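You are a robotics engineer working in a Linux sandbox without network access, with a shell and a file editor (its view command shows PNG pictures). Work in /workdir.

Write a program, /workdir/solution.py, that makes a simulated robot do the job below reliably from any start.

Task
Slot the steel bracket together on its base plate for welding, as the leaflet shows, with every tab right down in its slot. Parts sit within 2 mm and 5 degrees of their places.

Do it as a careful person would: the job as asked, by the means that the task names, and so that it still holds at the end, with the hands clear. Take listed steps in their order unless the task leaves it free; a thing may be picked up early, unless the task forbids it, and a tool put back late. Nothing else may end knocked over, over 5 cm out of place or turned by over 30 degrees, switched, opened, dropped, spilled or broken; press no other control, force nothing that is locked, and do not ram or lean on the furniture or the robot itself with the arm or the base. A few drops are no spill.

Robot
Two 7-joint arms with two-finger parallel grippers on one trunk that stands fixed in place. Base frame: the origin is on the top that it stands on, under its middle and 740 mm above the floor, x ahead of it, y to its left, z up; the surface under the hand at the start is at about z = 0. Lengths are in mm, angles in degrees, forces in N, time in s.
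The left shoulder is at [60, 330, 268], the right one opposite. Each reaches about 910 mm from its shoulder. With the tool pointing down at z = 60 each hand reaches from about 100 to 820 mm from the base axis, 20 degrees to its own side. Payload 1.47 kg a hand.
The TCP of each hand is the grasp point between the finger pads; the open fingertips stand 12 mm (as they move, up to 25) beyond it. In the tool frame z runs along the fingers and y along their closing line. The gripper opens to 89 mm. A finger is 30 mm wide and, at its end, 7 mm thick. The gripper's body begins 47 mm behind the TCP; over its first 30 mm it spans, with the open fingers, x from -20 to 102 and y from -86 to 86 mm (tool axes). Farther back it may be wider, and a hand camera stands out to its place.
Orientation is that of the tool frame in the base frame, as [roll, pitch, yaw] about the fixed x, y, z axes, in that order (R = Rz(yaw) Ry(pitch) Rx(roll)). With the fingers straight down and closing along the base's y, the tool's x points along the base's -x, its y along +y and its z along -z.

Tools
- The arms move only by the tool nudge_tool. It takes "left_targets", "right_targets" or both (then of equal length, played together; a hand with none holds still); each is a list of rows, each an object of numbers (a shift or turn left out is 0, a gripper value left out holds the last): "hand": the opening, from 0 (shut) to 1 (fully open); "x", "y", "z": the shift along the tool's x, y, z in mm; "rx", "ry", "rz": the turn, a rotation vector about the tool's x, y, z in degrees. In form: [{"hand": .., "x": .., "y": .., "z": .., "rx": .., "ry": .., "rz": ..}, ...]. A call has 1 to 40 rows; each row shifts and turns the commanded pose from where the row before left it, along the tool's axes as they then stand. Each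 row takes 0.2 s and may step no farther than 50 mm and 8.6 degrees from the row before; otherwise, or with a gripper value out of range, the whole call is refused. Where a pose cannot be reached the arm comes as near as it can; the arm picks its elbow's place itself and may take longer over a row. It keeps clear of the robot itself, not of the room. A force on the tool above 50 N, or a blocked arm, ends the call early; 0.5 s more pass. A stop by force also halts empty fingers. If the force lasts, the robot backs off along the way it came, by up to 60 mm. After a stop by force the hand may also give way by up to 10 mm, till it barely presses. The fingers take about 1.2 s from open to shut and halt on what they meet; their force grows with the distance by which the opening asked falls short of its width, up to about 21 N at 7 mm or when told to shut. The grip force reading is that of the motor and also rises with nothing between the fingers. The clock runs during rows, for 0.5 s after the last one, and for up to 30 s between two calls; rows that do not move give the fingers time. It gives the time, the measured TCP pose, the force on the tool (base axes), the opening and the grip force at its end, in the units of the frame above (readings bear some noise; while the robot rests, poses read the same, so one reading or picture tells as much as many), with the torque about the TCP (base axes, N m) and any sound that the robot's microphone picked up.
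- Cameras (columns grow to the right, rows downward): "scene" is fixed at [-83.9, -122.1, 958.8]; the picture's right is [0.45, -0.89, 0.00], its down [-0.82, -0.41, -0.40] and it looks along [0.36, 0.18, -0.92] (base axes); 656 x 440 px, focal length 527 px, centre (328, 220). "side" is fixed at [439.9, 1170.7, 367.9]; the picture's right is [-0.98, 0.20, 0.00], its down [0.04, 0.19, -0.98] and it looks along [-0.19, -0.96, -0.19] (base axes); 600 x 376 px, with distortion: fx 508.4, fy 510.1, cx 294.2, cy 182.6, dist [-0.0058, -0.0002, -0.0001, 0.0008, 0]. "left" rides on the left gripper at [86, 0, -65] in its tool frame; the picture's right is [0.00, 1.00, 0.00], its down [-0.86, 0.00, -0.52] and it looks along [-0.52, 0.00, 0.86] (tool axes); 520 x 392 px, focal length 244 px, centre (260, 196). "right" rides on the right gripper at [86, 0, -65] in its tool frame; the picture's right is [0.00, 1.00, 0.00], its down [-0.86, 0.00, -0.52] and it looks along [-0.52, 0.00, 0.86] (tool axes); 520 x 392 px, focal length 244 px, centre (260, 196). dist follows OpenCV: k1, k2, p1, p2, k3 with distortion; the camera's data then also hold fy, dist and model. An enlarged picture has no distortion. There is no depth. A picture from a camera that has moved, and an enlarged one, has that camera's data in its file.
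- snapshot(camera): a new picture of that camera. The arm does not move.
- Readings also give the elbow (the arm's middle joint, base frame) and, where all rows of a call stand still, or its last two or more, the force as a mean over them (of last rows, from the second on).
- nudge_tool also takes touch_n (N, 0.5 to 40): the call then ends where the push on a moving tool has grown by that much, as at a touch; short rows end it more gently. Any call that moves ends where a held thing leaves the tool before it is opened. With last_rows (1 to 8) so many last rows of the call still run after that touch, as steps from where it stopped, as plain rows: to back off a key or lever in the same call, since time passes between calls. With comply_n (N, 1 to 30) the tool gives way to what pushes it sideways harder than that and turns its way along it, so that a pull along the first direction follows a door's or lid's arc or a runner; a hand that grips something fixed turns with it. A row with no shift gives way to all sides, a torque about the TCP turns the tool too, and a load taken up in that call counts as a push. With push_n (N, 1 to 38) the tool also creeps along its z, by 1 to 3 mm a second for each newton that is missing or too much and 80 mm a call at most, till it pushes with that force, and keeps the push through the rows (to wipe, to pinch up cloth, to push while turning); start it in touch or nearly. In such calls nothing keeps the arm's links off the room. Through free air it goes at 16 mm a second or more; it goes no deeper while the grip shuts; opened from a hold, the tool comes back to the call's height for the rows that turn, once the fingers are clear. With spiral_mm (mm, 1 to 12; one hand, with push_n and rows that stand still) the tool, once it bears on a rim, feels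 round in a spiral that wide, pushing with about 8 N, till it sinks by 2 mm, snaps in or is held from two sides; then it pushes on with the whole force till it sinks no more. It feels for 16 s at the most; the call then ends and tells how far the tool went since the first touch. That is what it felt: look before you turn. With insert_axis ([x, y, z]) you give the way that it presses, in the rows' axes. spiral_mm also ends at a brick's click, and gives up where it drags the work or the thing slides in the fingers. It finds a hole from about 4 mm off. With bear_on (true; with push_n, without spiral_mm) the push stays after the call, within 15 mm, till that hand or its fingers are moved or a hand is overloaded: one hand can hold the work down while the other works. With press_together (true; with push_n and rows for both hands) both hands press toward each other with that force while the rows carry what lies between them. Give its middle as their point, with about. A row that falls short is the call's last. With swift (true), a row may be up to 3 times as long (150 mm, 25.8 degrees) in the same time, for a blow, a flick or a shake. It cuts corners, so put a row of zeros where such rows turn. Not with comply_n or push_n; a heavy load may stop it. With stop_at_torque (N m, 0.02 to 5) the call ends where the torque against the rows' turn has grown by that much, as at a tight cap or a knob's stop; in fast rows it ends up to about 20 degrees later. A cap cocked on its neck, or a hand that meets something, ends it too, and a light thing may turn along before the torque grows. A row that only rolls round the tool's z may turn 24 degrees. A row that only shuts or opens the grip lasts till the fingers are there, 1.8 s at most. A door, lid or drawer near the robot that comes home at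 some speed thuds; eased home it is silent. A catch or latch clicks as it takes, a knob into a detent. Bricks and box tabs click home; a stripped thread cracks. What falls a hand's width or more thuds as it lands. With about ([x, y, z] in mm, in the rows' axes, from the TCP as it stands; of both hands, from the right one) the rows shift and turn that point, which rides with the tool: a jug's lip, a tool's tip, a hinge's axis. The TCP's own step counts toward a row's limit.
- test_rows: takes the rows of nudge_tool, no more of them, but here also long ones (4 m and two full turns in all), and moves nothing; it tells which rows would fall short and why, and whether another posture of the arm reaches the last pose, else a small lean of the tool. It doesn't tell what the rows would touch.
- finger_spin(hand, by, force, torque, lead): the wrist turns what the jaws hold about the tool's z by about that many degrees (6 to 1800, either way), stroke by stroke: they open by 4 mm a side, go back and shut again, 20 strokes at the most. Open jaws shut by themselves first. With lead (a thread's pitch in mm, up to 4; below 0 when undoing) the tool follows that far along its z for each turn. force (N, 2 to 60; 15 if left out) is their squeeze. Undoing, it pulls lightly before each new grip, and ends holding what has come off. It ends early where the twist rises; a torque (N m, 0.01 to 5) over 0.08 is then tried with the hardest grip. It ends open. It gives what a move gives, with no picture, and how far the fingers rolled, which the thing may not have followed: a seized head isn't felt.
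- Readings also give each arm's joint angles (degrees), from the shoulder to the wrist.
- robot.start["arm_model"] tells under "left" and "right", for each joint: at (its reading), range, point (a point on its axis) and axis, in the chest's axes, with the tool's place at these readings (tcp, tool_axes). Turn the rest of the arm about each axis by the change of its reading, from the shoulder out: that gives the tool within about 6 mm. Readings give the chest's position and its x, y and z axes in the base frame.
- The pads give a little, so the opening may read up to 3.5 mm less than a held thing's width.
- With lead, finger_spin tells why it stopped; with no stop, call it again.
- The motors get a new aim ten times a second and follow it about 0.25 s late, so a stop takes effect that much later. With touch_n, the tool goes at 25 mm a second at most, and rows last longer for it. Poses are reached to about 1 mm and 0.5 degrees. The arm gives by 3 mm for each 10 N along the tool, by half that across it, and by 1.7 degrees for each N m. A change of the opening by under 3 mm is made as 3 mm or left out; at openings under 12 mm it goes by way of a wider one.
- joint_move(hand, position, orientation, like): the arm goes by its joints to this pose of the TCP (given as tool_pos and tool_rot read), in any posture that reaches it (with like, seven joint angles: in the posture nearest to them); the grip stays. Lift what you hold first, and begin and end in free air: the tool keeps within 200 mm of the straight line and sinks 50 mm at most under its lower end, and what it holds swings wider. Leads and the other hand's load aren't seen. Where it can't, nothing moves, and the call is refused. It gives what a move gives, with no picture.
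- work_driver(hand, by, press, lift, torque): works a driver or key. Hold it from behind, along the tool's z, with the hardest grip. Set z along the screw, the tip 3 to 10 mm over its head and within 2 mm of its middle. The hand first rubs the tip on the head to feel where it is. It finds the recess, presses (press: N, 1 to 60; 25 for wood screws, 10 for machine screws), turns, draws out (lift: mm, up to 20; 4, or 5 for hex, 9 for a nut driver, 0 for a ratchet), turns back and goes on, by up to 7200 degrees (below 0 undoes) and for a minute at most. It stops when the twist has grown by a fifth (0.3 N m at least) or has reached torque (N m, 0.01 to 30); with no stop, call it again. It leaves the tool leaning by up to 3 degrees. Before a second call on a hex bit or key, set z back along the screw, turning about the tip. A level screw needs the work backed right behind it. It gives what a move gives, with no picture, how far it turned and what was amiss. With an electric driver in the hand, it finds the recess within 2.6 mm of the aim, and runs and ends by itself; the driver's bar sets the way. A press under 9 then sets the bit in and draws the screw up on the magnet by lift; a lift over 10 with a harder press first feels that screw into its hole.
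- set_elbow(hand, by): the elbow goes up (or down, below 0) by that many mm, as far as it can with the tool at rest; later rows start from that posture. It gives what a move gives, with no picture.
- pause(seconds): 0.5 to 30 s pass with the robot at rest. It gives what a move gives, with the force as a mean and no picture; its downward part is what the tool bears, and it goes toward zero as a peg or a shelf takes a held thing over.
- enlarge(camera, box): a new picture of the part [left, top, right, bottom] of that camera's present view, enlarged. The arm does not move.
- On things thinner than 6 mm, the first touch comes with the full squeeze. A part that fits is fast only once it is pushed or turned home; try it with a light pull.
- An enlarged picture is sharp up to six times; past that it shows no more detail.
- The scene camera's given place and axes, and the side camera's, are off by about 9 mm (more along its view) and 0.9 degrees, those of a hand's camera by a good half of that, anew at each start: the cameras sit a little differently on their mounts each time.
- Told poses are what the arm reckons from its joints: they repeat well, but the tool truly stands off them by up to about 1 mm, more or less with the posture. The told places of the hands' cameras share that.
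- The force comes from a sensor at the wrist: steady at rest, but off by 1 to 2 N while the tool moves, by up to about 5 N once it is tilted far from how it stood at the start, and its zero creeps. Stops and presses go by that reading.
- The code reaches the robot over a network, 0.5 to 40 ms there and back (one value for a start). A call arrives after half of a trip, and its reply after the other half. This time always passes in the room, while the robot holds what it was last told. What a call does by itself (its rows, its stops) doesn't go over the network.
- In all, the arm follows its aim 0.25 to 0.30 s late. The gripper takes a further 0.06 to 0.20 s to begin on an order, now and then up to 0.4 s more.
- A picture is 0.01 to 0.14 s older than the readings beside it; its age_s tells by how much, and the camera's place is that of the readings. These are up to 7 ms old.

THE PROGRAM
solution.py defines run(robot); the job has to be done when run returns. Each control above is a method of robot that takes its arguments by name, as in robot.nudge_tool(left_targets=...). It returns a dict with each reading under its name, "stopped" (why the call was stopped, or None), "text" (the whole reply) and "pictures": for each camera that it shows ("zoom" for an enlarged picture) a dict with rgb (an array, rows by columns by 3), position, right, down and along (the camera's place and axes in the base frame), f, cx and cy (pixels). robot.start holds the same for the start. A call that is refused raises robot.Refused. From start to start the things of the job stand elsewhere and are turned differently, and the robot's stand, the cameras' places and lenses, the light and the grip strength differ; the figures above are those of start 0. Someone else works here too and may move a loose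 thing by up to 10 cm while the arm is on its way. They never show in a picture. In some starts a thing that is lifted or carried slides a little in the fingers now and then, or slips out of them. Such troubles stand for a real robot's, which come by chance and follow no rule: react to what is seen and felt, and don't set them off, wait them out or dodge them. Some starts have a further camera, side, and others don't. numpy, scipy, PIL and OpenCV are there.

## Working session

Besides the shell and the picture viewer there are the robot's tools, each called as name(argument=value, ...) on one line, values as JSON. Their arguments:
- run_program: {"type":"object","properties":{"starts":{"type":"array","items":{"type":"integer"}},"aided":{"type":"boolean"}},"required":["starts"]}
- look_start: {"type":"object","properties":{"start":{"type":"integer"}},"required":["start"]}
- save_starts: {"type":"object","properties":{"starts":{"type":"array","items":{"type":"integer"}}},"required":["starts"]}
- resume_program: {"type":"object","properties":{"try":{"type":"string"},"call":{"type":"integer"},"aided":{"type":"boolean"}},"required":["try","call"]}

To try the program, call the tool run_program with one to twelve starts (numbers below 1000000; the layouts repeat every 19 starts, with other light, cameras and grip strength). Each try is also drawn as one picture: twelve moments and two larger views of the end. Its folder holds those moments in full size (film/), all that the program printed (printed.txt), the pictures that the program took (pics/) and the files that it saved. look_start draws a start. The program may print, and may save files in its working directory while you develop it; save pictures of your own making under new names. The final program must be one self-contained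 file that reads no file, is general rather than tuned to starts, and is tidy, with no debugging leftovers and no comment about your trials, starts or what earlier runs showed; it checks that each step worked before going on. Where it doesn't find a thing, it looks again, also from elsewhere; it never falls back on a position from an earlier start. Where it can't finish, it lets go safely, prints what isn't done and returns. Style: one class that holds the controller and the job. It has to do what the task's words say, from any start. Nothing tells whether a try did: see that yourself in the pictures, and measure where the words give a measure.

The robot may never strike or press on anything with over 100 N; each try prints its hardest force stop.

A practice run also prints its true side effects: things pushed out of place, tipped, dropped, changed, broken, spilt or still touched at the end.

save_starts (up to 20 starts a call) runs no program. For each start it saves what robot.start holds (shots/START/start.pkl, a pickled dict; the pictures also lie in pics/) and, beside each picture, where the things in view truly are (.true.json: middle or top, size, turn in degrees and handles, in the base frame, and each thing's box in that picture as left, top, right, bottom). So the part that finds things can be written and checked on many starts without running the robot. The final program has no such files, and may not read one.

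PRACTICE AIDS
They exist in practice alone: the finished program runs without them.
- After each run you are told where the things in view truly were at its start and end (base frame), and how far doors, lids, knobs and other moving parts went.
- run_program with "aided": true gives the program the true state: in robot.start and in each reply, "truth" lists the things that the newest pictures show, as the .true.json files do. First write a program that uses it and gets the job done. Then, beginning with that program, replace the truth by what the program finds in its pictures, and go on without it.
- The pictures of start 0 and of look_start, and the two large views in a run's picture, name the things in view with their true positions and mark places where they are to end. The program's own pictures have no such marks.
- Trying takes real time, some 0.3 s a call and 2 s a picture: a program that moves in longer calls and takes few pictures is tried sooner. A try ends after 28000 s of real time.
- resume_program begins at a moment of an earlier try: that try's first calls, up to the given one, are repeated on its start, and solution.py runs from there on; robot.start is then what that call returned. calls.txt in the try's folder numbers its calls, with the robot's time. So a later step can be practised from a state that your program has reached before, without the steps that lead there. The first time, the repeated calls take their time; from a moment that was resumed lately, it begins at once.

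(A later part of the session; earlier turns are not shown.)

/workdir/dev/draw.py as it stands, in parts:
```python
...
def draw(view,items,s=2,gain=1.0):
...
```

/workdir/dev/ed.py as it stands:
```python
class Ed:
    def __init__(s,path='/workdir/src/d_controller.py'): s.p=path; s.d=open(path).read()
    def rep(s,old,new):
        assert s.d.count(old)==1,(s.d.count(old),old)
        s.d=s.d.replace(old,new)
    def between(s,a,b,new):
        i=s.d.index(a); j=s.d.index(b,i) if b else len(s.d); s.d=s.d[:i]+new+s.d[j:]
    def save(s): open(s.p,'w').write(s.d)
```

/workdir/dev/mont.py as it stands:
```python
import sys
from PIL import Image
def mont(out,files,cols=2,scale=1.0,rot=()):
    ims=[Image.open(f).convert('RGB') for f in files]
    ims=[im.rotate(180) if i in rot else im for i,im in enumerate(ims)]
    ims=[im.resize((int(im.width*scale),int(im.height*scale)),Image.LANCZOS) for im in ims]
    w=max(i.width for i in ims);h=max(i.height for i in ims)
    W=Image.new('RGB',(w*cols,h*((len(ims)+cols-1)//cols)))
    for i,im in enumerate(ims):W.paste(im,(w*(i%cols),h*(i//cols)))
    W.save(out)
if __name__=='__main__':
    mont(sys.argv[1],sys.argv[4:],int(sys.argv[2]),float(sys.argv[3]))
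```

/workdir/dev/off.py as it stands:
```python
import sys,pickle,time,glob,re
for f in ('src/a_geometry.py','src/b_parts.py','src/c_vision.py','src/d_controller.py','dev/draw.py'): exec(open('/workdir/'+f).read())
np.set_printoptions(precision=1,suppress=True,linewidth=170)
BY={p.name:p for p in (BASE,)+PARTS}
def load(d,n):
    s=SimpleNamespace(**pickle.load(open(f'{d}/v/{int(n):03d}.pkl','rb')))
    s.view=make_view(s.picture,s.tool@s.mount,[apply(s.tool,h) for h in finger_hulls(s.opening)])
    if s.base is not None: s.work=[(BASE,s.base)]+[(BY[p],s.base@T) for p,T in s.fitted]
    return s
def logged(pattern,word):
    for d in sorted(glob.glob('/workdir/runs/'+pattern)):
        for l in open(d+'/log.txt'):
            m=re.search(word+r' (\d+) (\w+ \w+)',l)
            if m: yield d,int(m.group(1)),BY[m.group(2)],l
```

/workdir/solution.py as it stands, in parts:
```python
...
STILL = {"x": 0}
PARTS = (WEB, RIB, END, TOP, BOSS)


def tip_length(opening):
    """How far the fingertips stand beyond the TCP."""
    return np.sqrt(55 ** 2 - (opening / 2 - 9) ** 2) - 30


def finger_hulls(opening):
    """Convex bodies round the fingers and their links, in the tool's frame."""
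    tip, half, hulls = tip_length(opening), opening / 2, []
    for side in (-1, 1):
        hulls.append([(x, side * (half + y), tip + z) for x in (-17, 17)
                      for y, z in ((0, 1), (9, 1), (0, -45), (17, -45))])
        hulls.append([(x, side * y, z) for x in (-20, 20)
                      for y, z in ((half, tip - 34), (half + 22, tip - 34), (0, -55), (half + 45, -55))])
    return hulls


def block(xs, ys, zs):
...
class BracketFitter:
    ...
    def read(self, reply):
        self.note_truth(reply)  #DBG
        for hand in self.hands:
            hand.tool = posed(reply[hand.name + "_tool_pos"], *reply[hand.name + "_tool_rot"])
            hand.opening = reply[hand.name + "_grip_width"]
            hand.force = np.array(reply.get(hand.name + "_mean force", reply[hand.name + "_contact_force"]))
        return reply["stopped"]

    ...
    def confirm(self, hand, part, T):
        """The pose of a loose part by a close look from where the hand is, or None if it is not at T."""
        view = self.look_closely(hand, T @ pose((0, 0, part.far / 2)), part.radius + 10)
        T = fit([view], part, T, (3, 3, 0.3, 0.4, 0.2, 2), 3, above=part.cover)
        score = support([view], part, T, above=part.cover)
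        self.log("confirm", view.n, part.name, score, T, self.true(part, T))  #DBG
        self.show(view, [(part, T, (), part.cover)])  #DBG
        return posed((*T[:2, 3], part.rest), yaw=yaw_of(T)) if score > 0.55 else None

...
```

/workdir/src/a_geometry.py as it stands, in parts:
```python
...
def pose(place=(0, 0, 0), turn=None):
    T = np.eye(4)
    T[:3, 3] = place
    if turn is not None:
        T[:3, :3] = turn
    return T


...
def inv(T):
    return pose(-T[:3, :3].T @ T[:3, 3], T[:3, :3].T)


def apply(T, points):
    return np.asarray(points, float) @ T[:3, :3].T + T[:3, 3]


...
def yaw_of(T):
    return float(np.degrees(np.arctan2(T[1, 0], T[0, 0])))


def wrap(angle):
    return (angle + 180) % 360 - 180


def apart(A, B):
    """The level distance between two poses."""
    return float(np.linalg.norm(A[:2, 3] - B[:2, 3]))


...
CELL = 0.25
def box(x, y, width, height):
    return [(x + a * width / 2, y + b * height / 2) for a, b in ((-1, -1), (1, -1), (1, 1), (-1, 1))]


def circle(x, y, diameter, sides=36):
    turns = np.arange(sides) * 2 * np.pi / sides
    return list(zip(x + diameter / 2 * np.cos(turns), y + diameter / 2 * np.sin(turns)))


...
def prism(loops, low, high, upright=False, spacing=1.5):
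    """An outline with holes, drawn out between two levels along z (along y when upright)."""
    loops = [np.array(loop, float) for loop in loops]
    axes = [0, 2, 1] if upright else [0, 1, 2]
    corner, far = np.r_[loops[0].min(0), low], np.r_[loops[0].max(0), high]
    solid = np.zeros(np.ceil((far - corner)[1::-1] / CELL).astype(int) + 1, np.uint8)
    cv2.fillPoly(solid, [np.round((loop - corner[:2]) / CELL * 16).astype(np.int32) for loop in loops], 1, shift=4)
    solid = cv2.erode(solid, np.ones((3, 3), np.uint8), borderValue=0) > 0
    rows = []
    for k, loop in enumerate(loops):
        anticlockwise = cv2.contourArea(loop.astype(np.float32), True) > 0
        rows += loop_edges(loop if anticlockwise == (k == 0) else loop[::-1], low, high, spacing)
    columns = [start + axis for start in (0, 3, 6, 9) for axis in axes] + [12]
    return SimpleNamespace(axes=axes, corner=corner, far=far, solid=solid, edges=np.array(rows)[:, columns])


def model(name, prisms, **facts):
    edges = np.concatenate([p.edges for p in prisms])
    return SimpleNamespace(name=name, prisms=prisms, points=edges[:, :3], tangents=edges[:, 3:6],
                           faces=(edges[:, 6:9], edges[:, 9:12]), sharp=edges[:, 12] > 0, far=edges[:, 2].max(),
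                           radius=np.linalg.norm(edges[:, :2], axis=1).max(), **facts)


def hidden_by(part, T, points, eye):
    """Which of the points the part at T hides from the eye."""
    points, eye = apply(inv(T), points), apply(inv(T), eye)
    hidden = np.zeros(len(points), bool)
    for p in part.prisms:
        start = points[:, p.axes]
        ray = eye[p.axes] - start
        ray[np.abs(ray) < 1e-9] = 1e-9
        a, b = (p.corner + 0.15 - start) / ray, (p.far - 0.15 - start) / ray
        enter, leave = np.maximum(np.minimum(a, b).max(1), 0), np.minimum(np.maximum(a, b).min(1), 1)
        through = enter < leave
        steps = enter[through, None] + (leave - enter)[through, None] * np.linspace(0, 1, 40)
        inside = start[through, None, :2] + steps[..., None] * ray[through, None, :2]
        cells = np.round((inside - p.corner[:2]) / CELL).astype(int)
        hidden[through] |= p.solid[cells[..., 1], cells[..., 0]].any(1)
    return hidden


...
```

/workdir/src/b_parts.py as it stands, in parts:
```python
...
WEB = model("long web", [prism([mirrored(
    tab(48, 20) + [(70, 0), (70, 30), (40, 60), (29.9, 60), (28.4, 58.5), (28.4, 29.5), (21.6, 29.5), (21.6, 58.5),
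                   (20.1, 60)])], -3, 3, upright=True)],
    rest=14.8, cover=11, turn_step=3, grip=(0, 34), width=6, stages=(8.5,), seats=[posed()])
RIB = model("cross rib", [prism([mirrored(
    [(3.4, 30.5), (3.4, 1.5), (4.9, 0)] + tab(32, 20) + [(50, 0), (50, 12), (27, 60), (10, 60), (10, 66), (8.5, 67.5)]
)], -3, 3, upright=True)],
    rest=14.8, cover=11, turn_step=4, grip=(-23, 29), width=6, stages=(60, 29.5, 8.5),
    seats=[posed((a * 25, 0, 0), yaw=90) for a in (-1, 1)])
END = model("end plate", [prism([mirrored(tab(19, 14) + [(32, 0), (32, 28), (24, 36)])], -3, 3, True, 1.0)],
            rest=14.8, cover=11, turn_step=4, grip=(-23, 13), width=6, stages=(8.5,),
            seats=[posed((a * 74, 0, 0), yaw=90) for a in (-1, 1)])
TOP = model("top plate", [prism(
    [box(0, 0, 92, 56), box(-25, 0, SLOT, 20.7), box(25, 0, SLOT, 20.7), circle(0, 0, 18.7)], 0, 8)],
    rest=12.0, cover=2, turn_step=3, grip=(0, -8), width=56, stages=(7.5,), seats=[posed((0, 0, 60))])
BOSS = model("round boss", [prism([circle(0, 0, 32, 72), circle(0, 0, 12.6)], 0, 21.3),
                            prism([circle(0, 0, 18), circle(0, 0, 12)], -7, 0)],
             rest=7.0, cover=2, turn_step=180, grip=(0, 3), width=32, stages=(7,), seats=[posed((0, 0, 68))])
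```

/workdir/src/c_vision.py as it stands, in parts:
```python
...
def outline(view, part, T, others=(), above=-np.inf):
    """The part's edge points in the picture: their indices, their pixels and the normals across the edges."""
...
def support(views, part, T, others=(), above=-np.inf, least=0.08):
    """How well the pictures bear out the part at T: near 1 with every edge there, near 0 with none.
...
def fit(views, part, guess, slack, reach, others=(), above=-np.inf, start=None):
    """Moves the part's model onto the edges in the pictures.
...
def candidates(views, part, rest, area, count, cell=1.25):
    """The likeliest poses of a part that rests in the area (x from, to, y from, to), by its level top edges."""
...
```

View /tmp/a.png

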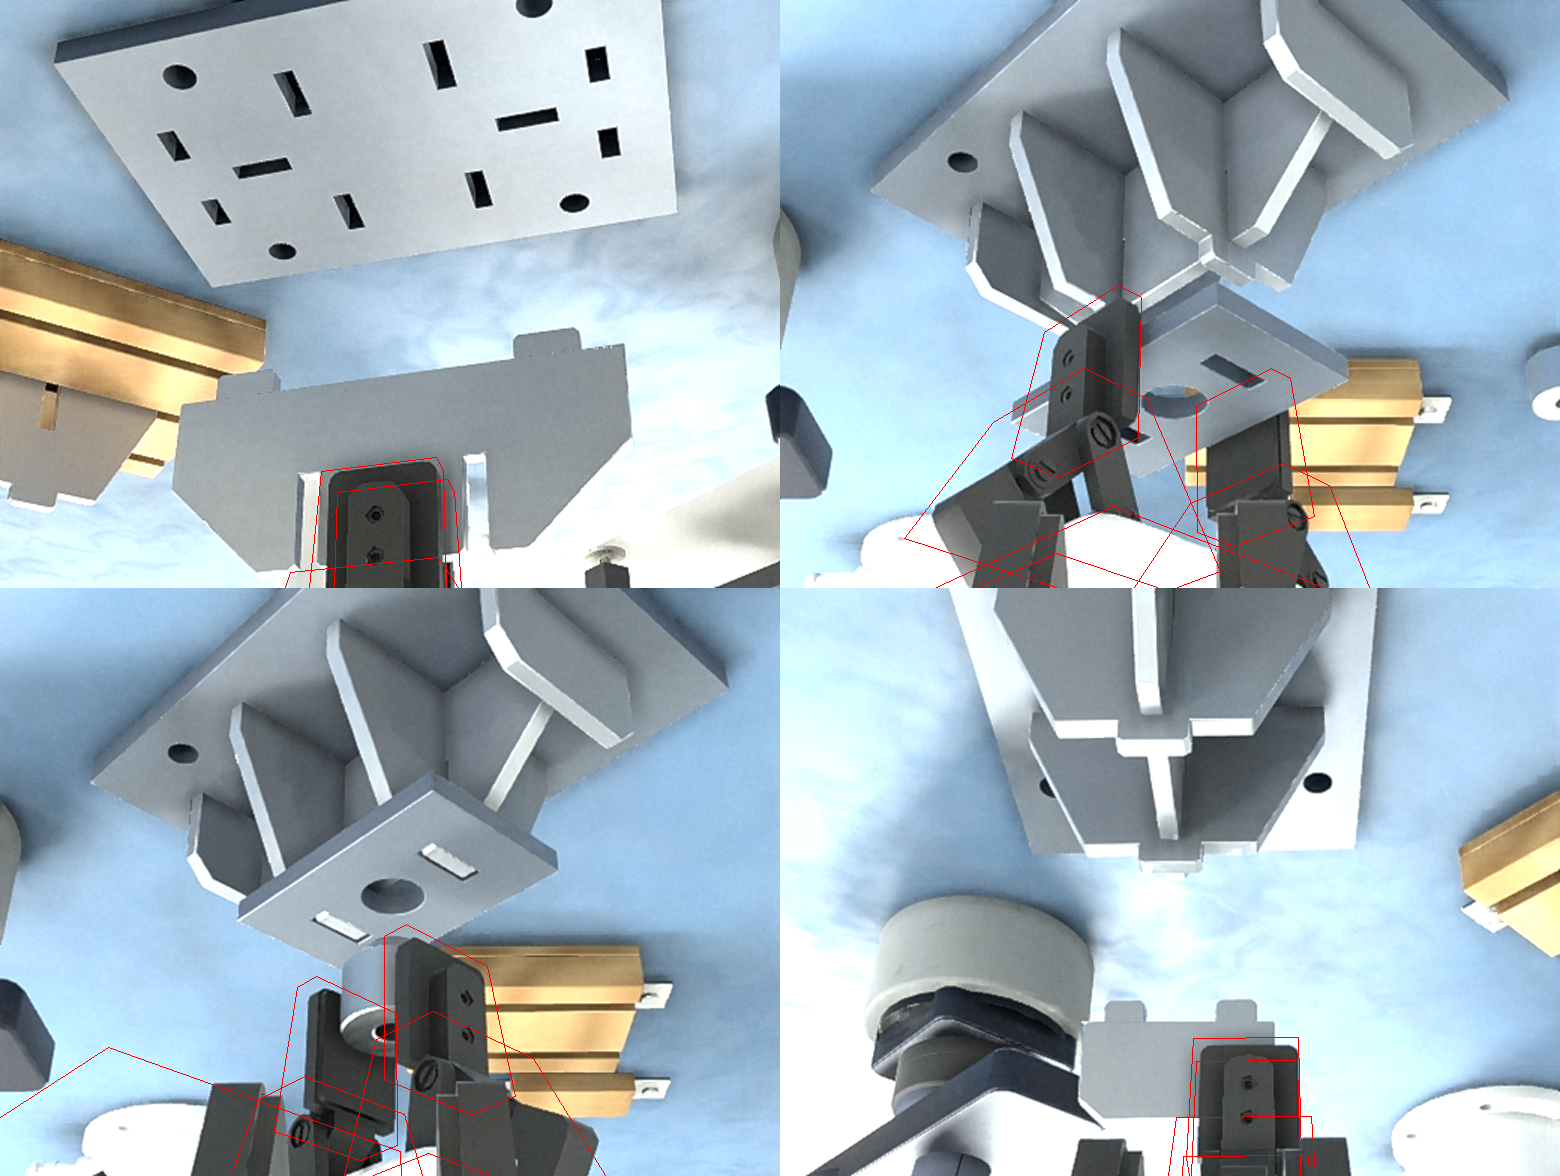

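```bash
cd /workdir && cp -r src src_v1 && cp solution.py dev/solution_v1.py && python3 - <<'P'
exec(open('dev/ed.py').read())
e=Ed('/workdir/src/a_geometry.py')
e.rep('''    solid = cv2.erode(solid, np.ones((3, 3), np.uint8), borderValue=0) > 0
''','''    gap = cv2.distanceTransform(1 - solid, cv2.DIST_L2, 5) * CELL
    solid = cv2.erode(solid, np.ones((3, 3), np.uint8), borderValue=0) > 0
''')
e.rep('''far=far, solid=solid, edges=np.array(rows)[:, columns])''','''far=far, solid=solid, gap=gap, edges=np.array(rows)[:, columns])''')
e.between('def model(name','def hidden_by','''def model(name, prisms, **facts):
    edges = np.concatenate([p.edges for p in prisms])
    points = edges[:, :3]
    middle = (points.min(0) + points.max(0)) / 2
    return SimpleNamespace(name=name, prisms=prisms, points=points, tangents=edges[:, 3:6],
                           faces=(edges[:, 6:9], edges[:, 9:12]), sharp=edges[:, 12] > 0, middle=middle,
                           radius=np.linalg.norm(points - middle, axis=1).max(), **facts)


def distance_to(part, T, points):
    """How far each of the points is from the part at T."""
    points, gaps = apply(inv(T), points), []
    for p in part.prisms:
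        near = np.clip(points[:, p.axes], p.corner, p.far)
        cells = np.round((near[:, :2] - p.corner[:2]) / CELL).astype(int)
        gaps.append(np.hypot(p.gap[cells[:, 1], cells[:, 0]], np.linalg.norm(points[:, p.axes] - near, axis=1)))
    return np.min(gaps, 0)


''')
e.save()
e=Ed('/workdir/src/b_parts.py')
e.d=e.d.rstrip('\n')+'''
PARTS = (WEB, RIB, END, TOP, BOSS)


def rack(length, grooves):
    """A wooden rack with grooves 50 mm apart."""
    edge = 25 * grooves - 5
    walls = [-edge, *(50 * k - 25 * (grooves - 1) + side for k in range(grooves) for side in (-3.75, 3.75)), edge]
    lands = [prism([box(0, (a + b) / 2, length, b - a)], 0, 24, spacing=2.0) for a, b in zip(walls[::2], walls[1::2])]
    return model("rack", lands + clamps(length), rest=0.0, cover=8, turn_step=3)


def clamps(length):
    return [prism([box(side * (length / 2 + 7.5), 0, 15, 22)], 0, 3, spacing=2.0) for side in (-1, 1)]


FIXTURES = (rack(150, 3), rack(110, 2),
            model("block", [prism([box(0, 0, 70, 36)], 0, 12)] + clamps(70), rest=0.0, cover=1, turn_step=4))
'''
e.save()
e=Ed()
e.rep("PARTS = (WEB, RIB, END, TOP, BOSS)\n","")
e.rep("T @ pose((0, 0, part.far / 2)), part.radius + 10","T @ pose(part.middle), part.radius + 6")
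e.save()
e=Ed('/workdir/src/c_vision.py')
e.d=e.d.rstrip('\n')+'''


def strange_edges(view, known):
    """For each of eight directions, the distance in pixels to the nearest edge that no known thing accounts for."""
    smooth = cv2.GaussianBlur(view.rgb, (0, 0), 1.0).astype(np.uint8)
    edges = (cv2.Canny(smooth, 8, 20, L2gradient=True) > 0) & (np.linalg.norm(view.field, axis=2) > 0.35)
    strange = view.clear.copy()
    for thing, T in known:
        radius = int(1.5 + 1.3 * view.f / np.linalg.norm(T[:3, 3] - view.camera[:3, 3]))
        for column, row in outline(view, thing, T, known)[1]:
            cv2.circle(strange, (round(column), round(row)), radius, 0, -1)
    angle = np.degrees(np.arctan2(view.field[..., 1], view.field[..., 0]))
    return np.array([cv2.distanceTransform(np.uint8(~(edges & (strange > 0) & (np.abs(wrap(angle - 45 * k)) < 45))),
                                           cv2.DIST_L2, 3) for k in range(8)])


def match(view, gaps, part, chosen, turns, middles, tolerance):
    """For many poses at once, the share of the chosen edge points that fall near edges of the picture."""
    to_camera, points = inv(view.camera).astype(np.float32), np.float32(part.points[chosen] - part.middle)
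    turns, middles = to_camera[:3, :3] @ turns, middles @ to_camera[:3, :3].T + to_camera[:3, 3]
    eye = -np.einsum("nij,ni->nj", turns, middles)
    a, b = (eye @ np.float32(face[chosen].T) > (points * face[chosen]).sum(1) for face in part.faces)
    x, y, z = np.moveaxis(turns @ points.T + middles[..., None], 1, 0)
    dx, dy, dz = np.moveaxis(turns @ np.float32(part.tangents[chosen].T), 1, 0)
    x, y = x / z, y / z
    direction = np.rint(np.arctan2(dx - x * dz, y * dz - dy) * np.float32(8 / np.pi)).astype(np.int32) % 8
    column = np.clip(x * view.f + float(view.centre[0] + 0.5), 0, gaps.shape[2] - 1).astype(np.int32)
    row = np.clip(y * view.f + float(view.centre[1] + 0.5), 0, gaps.shape[1] - 1).astype(np.int32)
    near = np.maximum(1 - (gaps[direction, row, column] * z / (view.f * tolerance)) ** 2, 0)
    shows = a | b
    return (near * shows).sum(1) / (shows.sum(1) + 1)


def strewn(views, part, known, site, spread, count=10):
    """The likeliest poses of a part that has fallen round the site, however it lies or leans."""
    random = np.random.default_rng(len(views))
    gaps = [strange_edges(view, known) for view in views]
    sharp = random.permutation(np.flatnonzero(part.sharp))

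    def scores(turns, middles, tolerance, points, looks=len(views)):
        turns, middles, pieces = np.float32(turns), np.float32(middles), range(0, len(turns), 4000)
        return np.concatenate([sum(match(*pair, part, sharp[:points], turns[k:k + 4000], middles[k:k + 4000], tolerance)
                                   for pair in zip(views[:looks], gaps)) for k in pieces])

    def jiggled(sizes):
        return Rotation.from_rotvec(random.normal(size=(len(sizes), 3)) * np.radians(sizes)[:, None])

    draws = int(40 * spread ** 2)
    sides = Rotation.from_euler("xz", np.c_[90 * random.integers(4, size=draws), random.uniform(0, 360, draws)], True)
    turns = (jiggled(random.choice([3, 12, 35], draws)) * sides).as_matrix()
    lowest = np.min(np.float32(turns[:, 2]) @ np.float32(part.points[sharp[:40]] - part.middle).T, 1)
    floor = np.where(random.random(draws) < 0.8, random.choice([0, 0, 10, 24], draws), random.uniform(0, 85, draws))
    middles = np.c_[site[:2] + random.uniform(-spread, spread, (draws, 2)), floor - lowest]
    score = scores(turns, middles, 7, 40, 2)
    for keep, tolerance in ((20000, 7), (3000, 6), (1500, 5), (700, 4), (300, 3), (150, 2.5), (100, 2)):
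        best = np.argsort(-score)[:keep]
        turns, middles = turns[best], middles[best]
        score = scores(turns, middles, tolerance, 80)
        for _ in range(20000 // keep - 1):
            size = tolerance * random.uniform(0.1, 0.8, keep)
            tried = ((jiggled(size * 90 / part.radius)).as_matrix() @ turns,
                     middles + random.normal(size=(keep, 3)) * size[:, None])
            new = scores(*tried, tolerance, 80)
            better = new > score
            turns[better], middles[better], score[better] = tried[0][better], tried[1][better], new[better]
    found = []
    for k in np.argsort(-score):
        T = pose(middles[k], turns[k]) @ pose(-part.middle)
        if len(found) < count and all(distance_to(part, other, apply(T, part.points)).mean() > 1.2 for other in found):
            found.append(T)
    return found
'''
e.save()
P
cat > dev/s1.py <<'P'
exec(open('/workdir/dev/off.py').read())
BENCH=(30,520,-440,460)
for d,ns,part,site in (('runs/014_start15',(15,16,17,18),WEB,(249,88)),('runs/014_start22',(15,16,17,18),WEB,(310,208)),('runs/014_start19',(107,108,109,110),TOP,(300,-246))):
    S=[load(d,n) for n in ns]; views=[s.view for s in S]
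    print(d,[(s.hand,s.view.camera[:3,3]) for s in S])
    known=list(S[0].work)
    for f in FIXTURES:
        t=time.time(); out=[]
        for T in candidates(views,f,0,BENCH,3,cell=1.5):
            T=fit(views,f,T,(3,3,.3,.2,.2,2),3,above=f.cover); out.append((support(views,f,T,above=f.cover,least=0.3),T))
        print(f.name,[(round(s,2),T[:2,3],round(yaw_of(T),1)) for s,T in out],round(time.time()-t,1))
        s,T=max(out,key=lambda p:p[0])
        if s>0.5: known.append((f,T))
    views=sorted(views,key=lambda v:np.linalg.norm(v.camera[:2,3]-site))[:2]
    t=time.time(); c=strewn(views,part,known,np.array(site,float),110); print('t',time.time()-t)
    out=[]
    for T in c:
        T=fit(views,part,T,(4,4,4,6,6,6),3,known); out.append((support(views,part,T,known,least=.3),T))
        print(round(out[-1][0],2),apply(T,part.middle),T[2,:3]*10)
    print('t',time.time()-t)
    T=max(out,key=lambda p:p[0])[1]
    g=strange_edges(views[0],known).min(0)
    cv2.imwrite(f'/tmp/s{d[-2:]}.png',np.hstack([draw(views[0],[(part,T,known)]+[(a,b,known) for a,b in known],1.5),cv2.resize(np.dstack([np.uint8(g>0)*255]*3),None,fx=1.5,fy=1.5)]))
P
python3 dev/s1.py && python3 dev/mont.py /tmp/a.png 1 0.85 /tmp/s15.png /tmp/s22.png /tmp/s19.png
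```

```text
runs/014_start15 [('left', array([166.3,  74.9, 335.2])), ('left', array([164.7, 236.4, 334.6])), ('right', array([162.4, -77.6, 329.8])), ('right', array([ 162.3, -238.6,  330.6]))]
rack [(0.8, array([259.9, 265.1]), -0.2), (0.41, array([238.2, 265.1]), 0.0), (0.54, array([259.5, 214.7]), -0.4)] 2.2
rack [(0.72, array([ 258.7, -139.5]), 0.0), (0.42, array([279.2, 239.8]), -0.2), (0.61, array([239.9, 240. ]), -0.3)] 2.2
block [(0.25, array([422.7, -68.7]), 83.0), (0.21, array([417.2, -56.4]), 83.1), (0.23, array([426. , -38.2]), 82.7)] 1.4
t 3.0526037216186523
0.85 [242.2 111.6  12.6] [-0.  10.  -0.2]
0.85 [242.3 111.8  12.3] [ 0.1 10.  -0.1]
0.85 [242.2 111.6  12.6] [-0.  10.  -0.2]
0.85 [242.3 111.8  12.2] [ 0.1 10.  -0.1]
0.85 [242.2 111.7  12.7] [-0.  10.  -0.3]
-0.03 [218.6 169.1 101.7] [8.  2.  5.6]
0.85 [242.2 111.6  12.6] [  0.  -10.   -0.2]
0.85 [242.2 111.7  12.7] [-0.  10.  -0.3]
0.85 [242.2 111.7  12.6] [  0.  -10.   -0.3]
0.85 [242.2 111.7  12.6] [-0.  10.  -0.3]
t 3.4523637294769287
runs/014_start22 [('left', array([166. ,  78.3, 326.3])), ('left', array([164.1, 239.3, 325.8])), ('right', array([161.3, -78.9, 324.9])), ('right', array([ 162.7, -237.7,  325.3]))]
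rack [(0.7, array([309.8, 314.3]), -0.3), (0.38, array([306.2, 263.8]), -0.8), (0.4, array([309.8, 363.9]), -0.5)] 2.0
rack [(0.58, array([309.4, -90.1]), 0.1), (0.52, array([289.9, 289.3]), -0.3), (0.35, array([328.6, 288.8]), -0.3)] 2.1
block [(0.31, array([310., 294.]), 0.6), (0.37, array([272.5, 294. ]), 0.5), (0.23, array([332.3, 293.7]), -2.0)] 1.3
t 3.0696640014648438
0.17 [230.3 104.8  81.8] [-8.4  0.7 -5.4]
0.13 [209.4 297.7  76.2] [-9.5  2.  -2.5]
0.09 [233.5  97.   49.2] [-3.5  0.7 -9.4]
0.05 [218.9 294.4  28.1] [ 5.  -1.9 -8.5]
0.01 [232.1  99.4  55. ] [-1.1  0.7 -9.9]
0.06 [219.4 289.   60.9] [-9.4  2.2  2.6]
0.07 [233.8  97.9  62.5] [2.6 0.7 9.6]
0.07 [204.8 297.   99.1] [9.5 1.9 2.5]
0.04 [222.5 300.4  41.8] [ 4.5 -1.9 -8.7]
0.04 [213.4 277.   58.7] [ 9.5 -1.9 -2.6]
t 3.4671201705932617
runs/014_start19 [('left', array([165.8,  82.3, 322.2])), ('left', array([165.6, 243.3, 322.5])), ('right', array([160.3, -82.7, 333.8])), ('right', array([ 160.7, -242.8,  334.1]))]
rack [(0.86, array([258.6, 265.2]), -0.0), (0.51, array([258.6, 215.2]), 0.0), (0.4, array([258.3, 314.9]), 0.0)] 1.9
rack [(0.81, array([ 259.8, -139.7]), 0.2), (0.57, array([238.2, 290. ]), 0.1), (0.47, array([278.6, 240.1]), 0.1)] 2.1
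block [(0.34, array([ 286.4, -137.4]), -1.0), (0.39, array([218.8, 294.4]), 0.6), (0.25, array([258. , 295.2]), -0.4)] 1.4
t 3.2645249366760254
0.21 [ 258.1 -224.9   76.8] [-8.4 -2.5 -4.8]
0.42 [ 287.8 -251.9   16.8] [-2.  -9.8  0.1]
0.42 [ 287.3 -251.9   17.5] [-2.2 -9.8  0.1]
0.21 [ 258.5 -233.1   62.6] [ 8.7 -1.2  4.8]
0.18 [ 267.1 -229.9   69.6] [-8.  -3.3 -5. ]
0.18 [ 276.4 -242.8   43.6] [ 8.6 -2.   4.7]
0.35 [ 288.6 -252.1   17.8] [ 1.2 -9.9 -0.1]
0.18 [ 281.6 -239.7   52.2] [ 7.8  3.6 -5. ]
0.09 [ 246.  -228.7   38.2] [ 8.4  4.6 -2.9]
0.33 [ 284.  -251.6   30.8] [-2.4 -9.7  0.1]
t 3.6664066314697266
```

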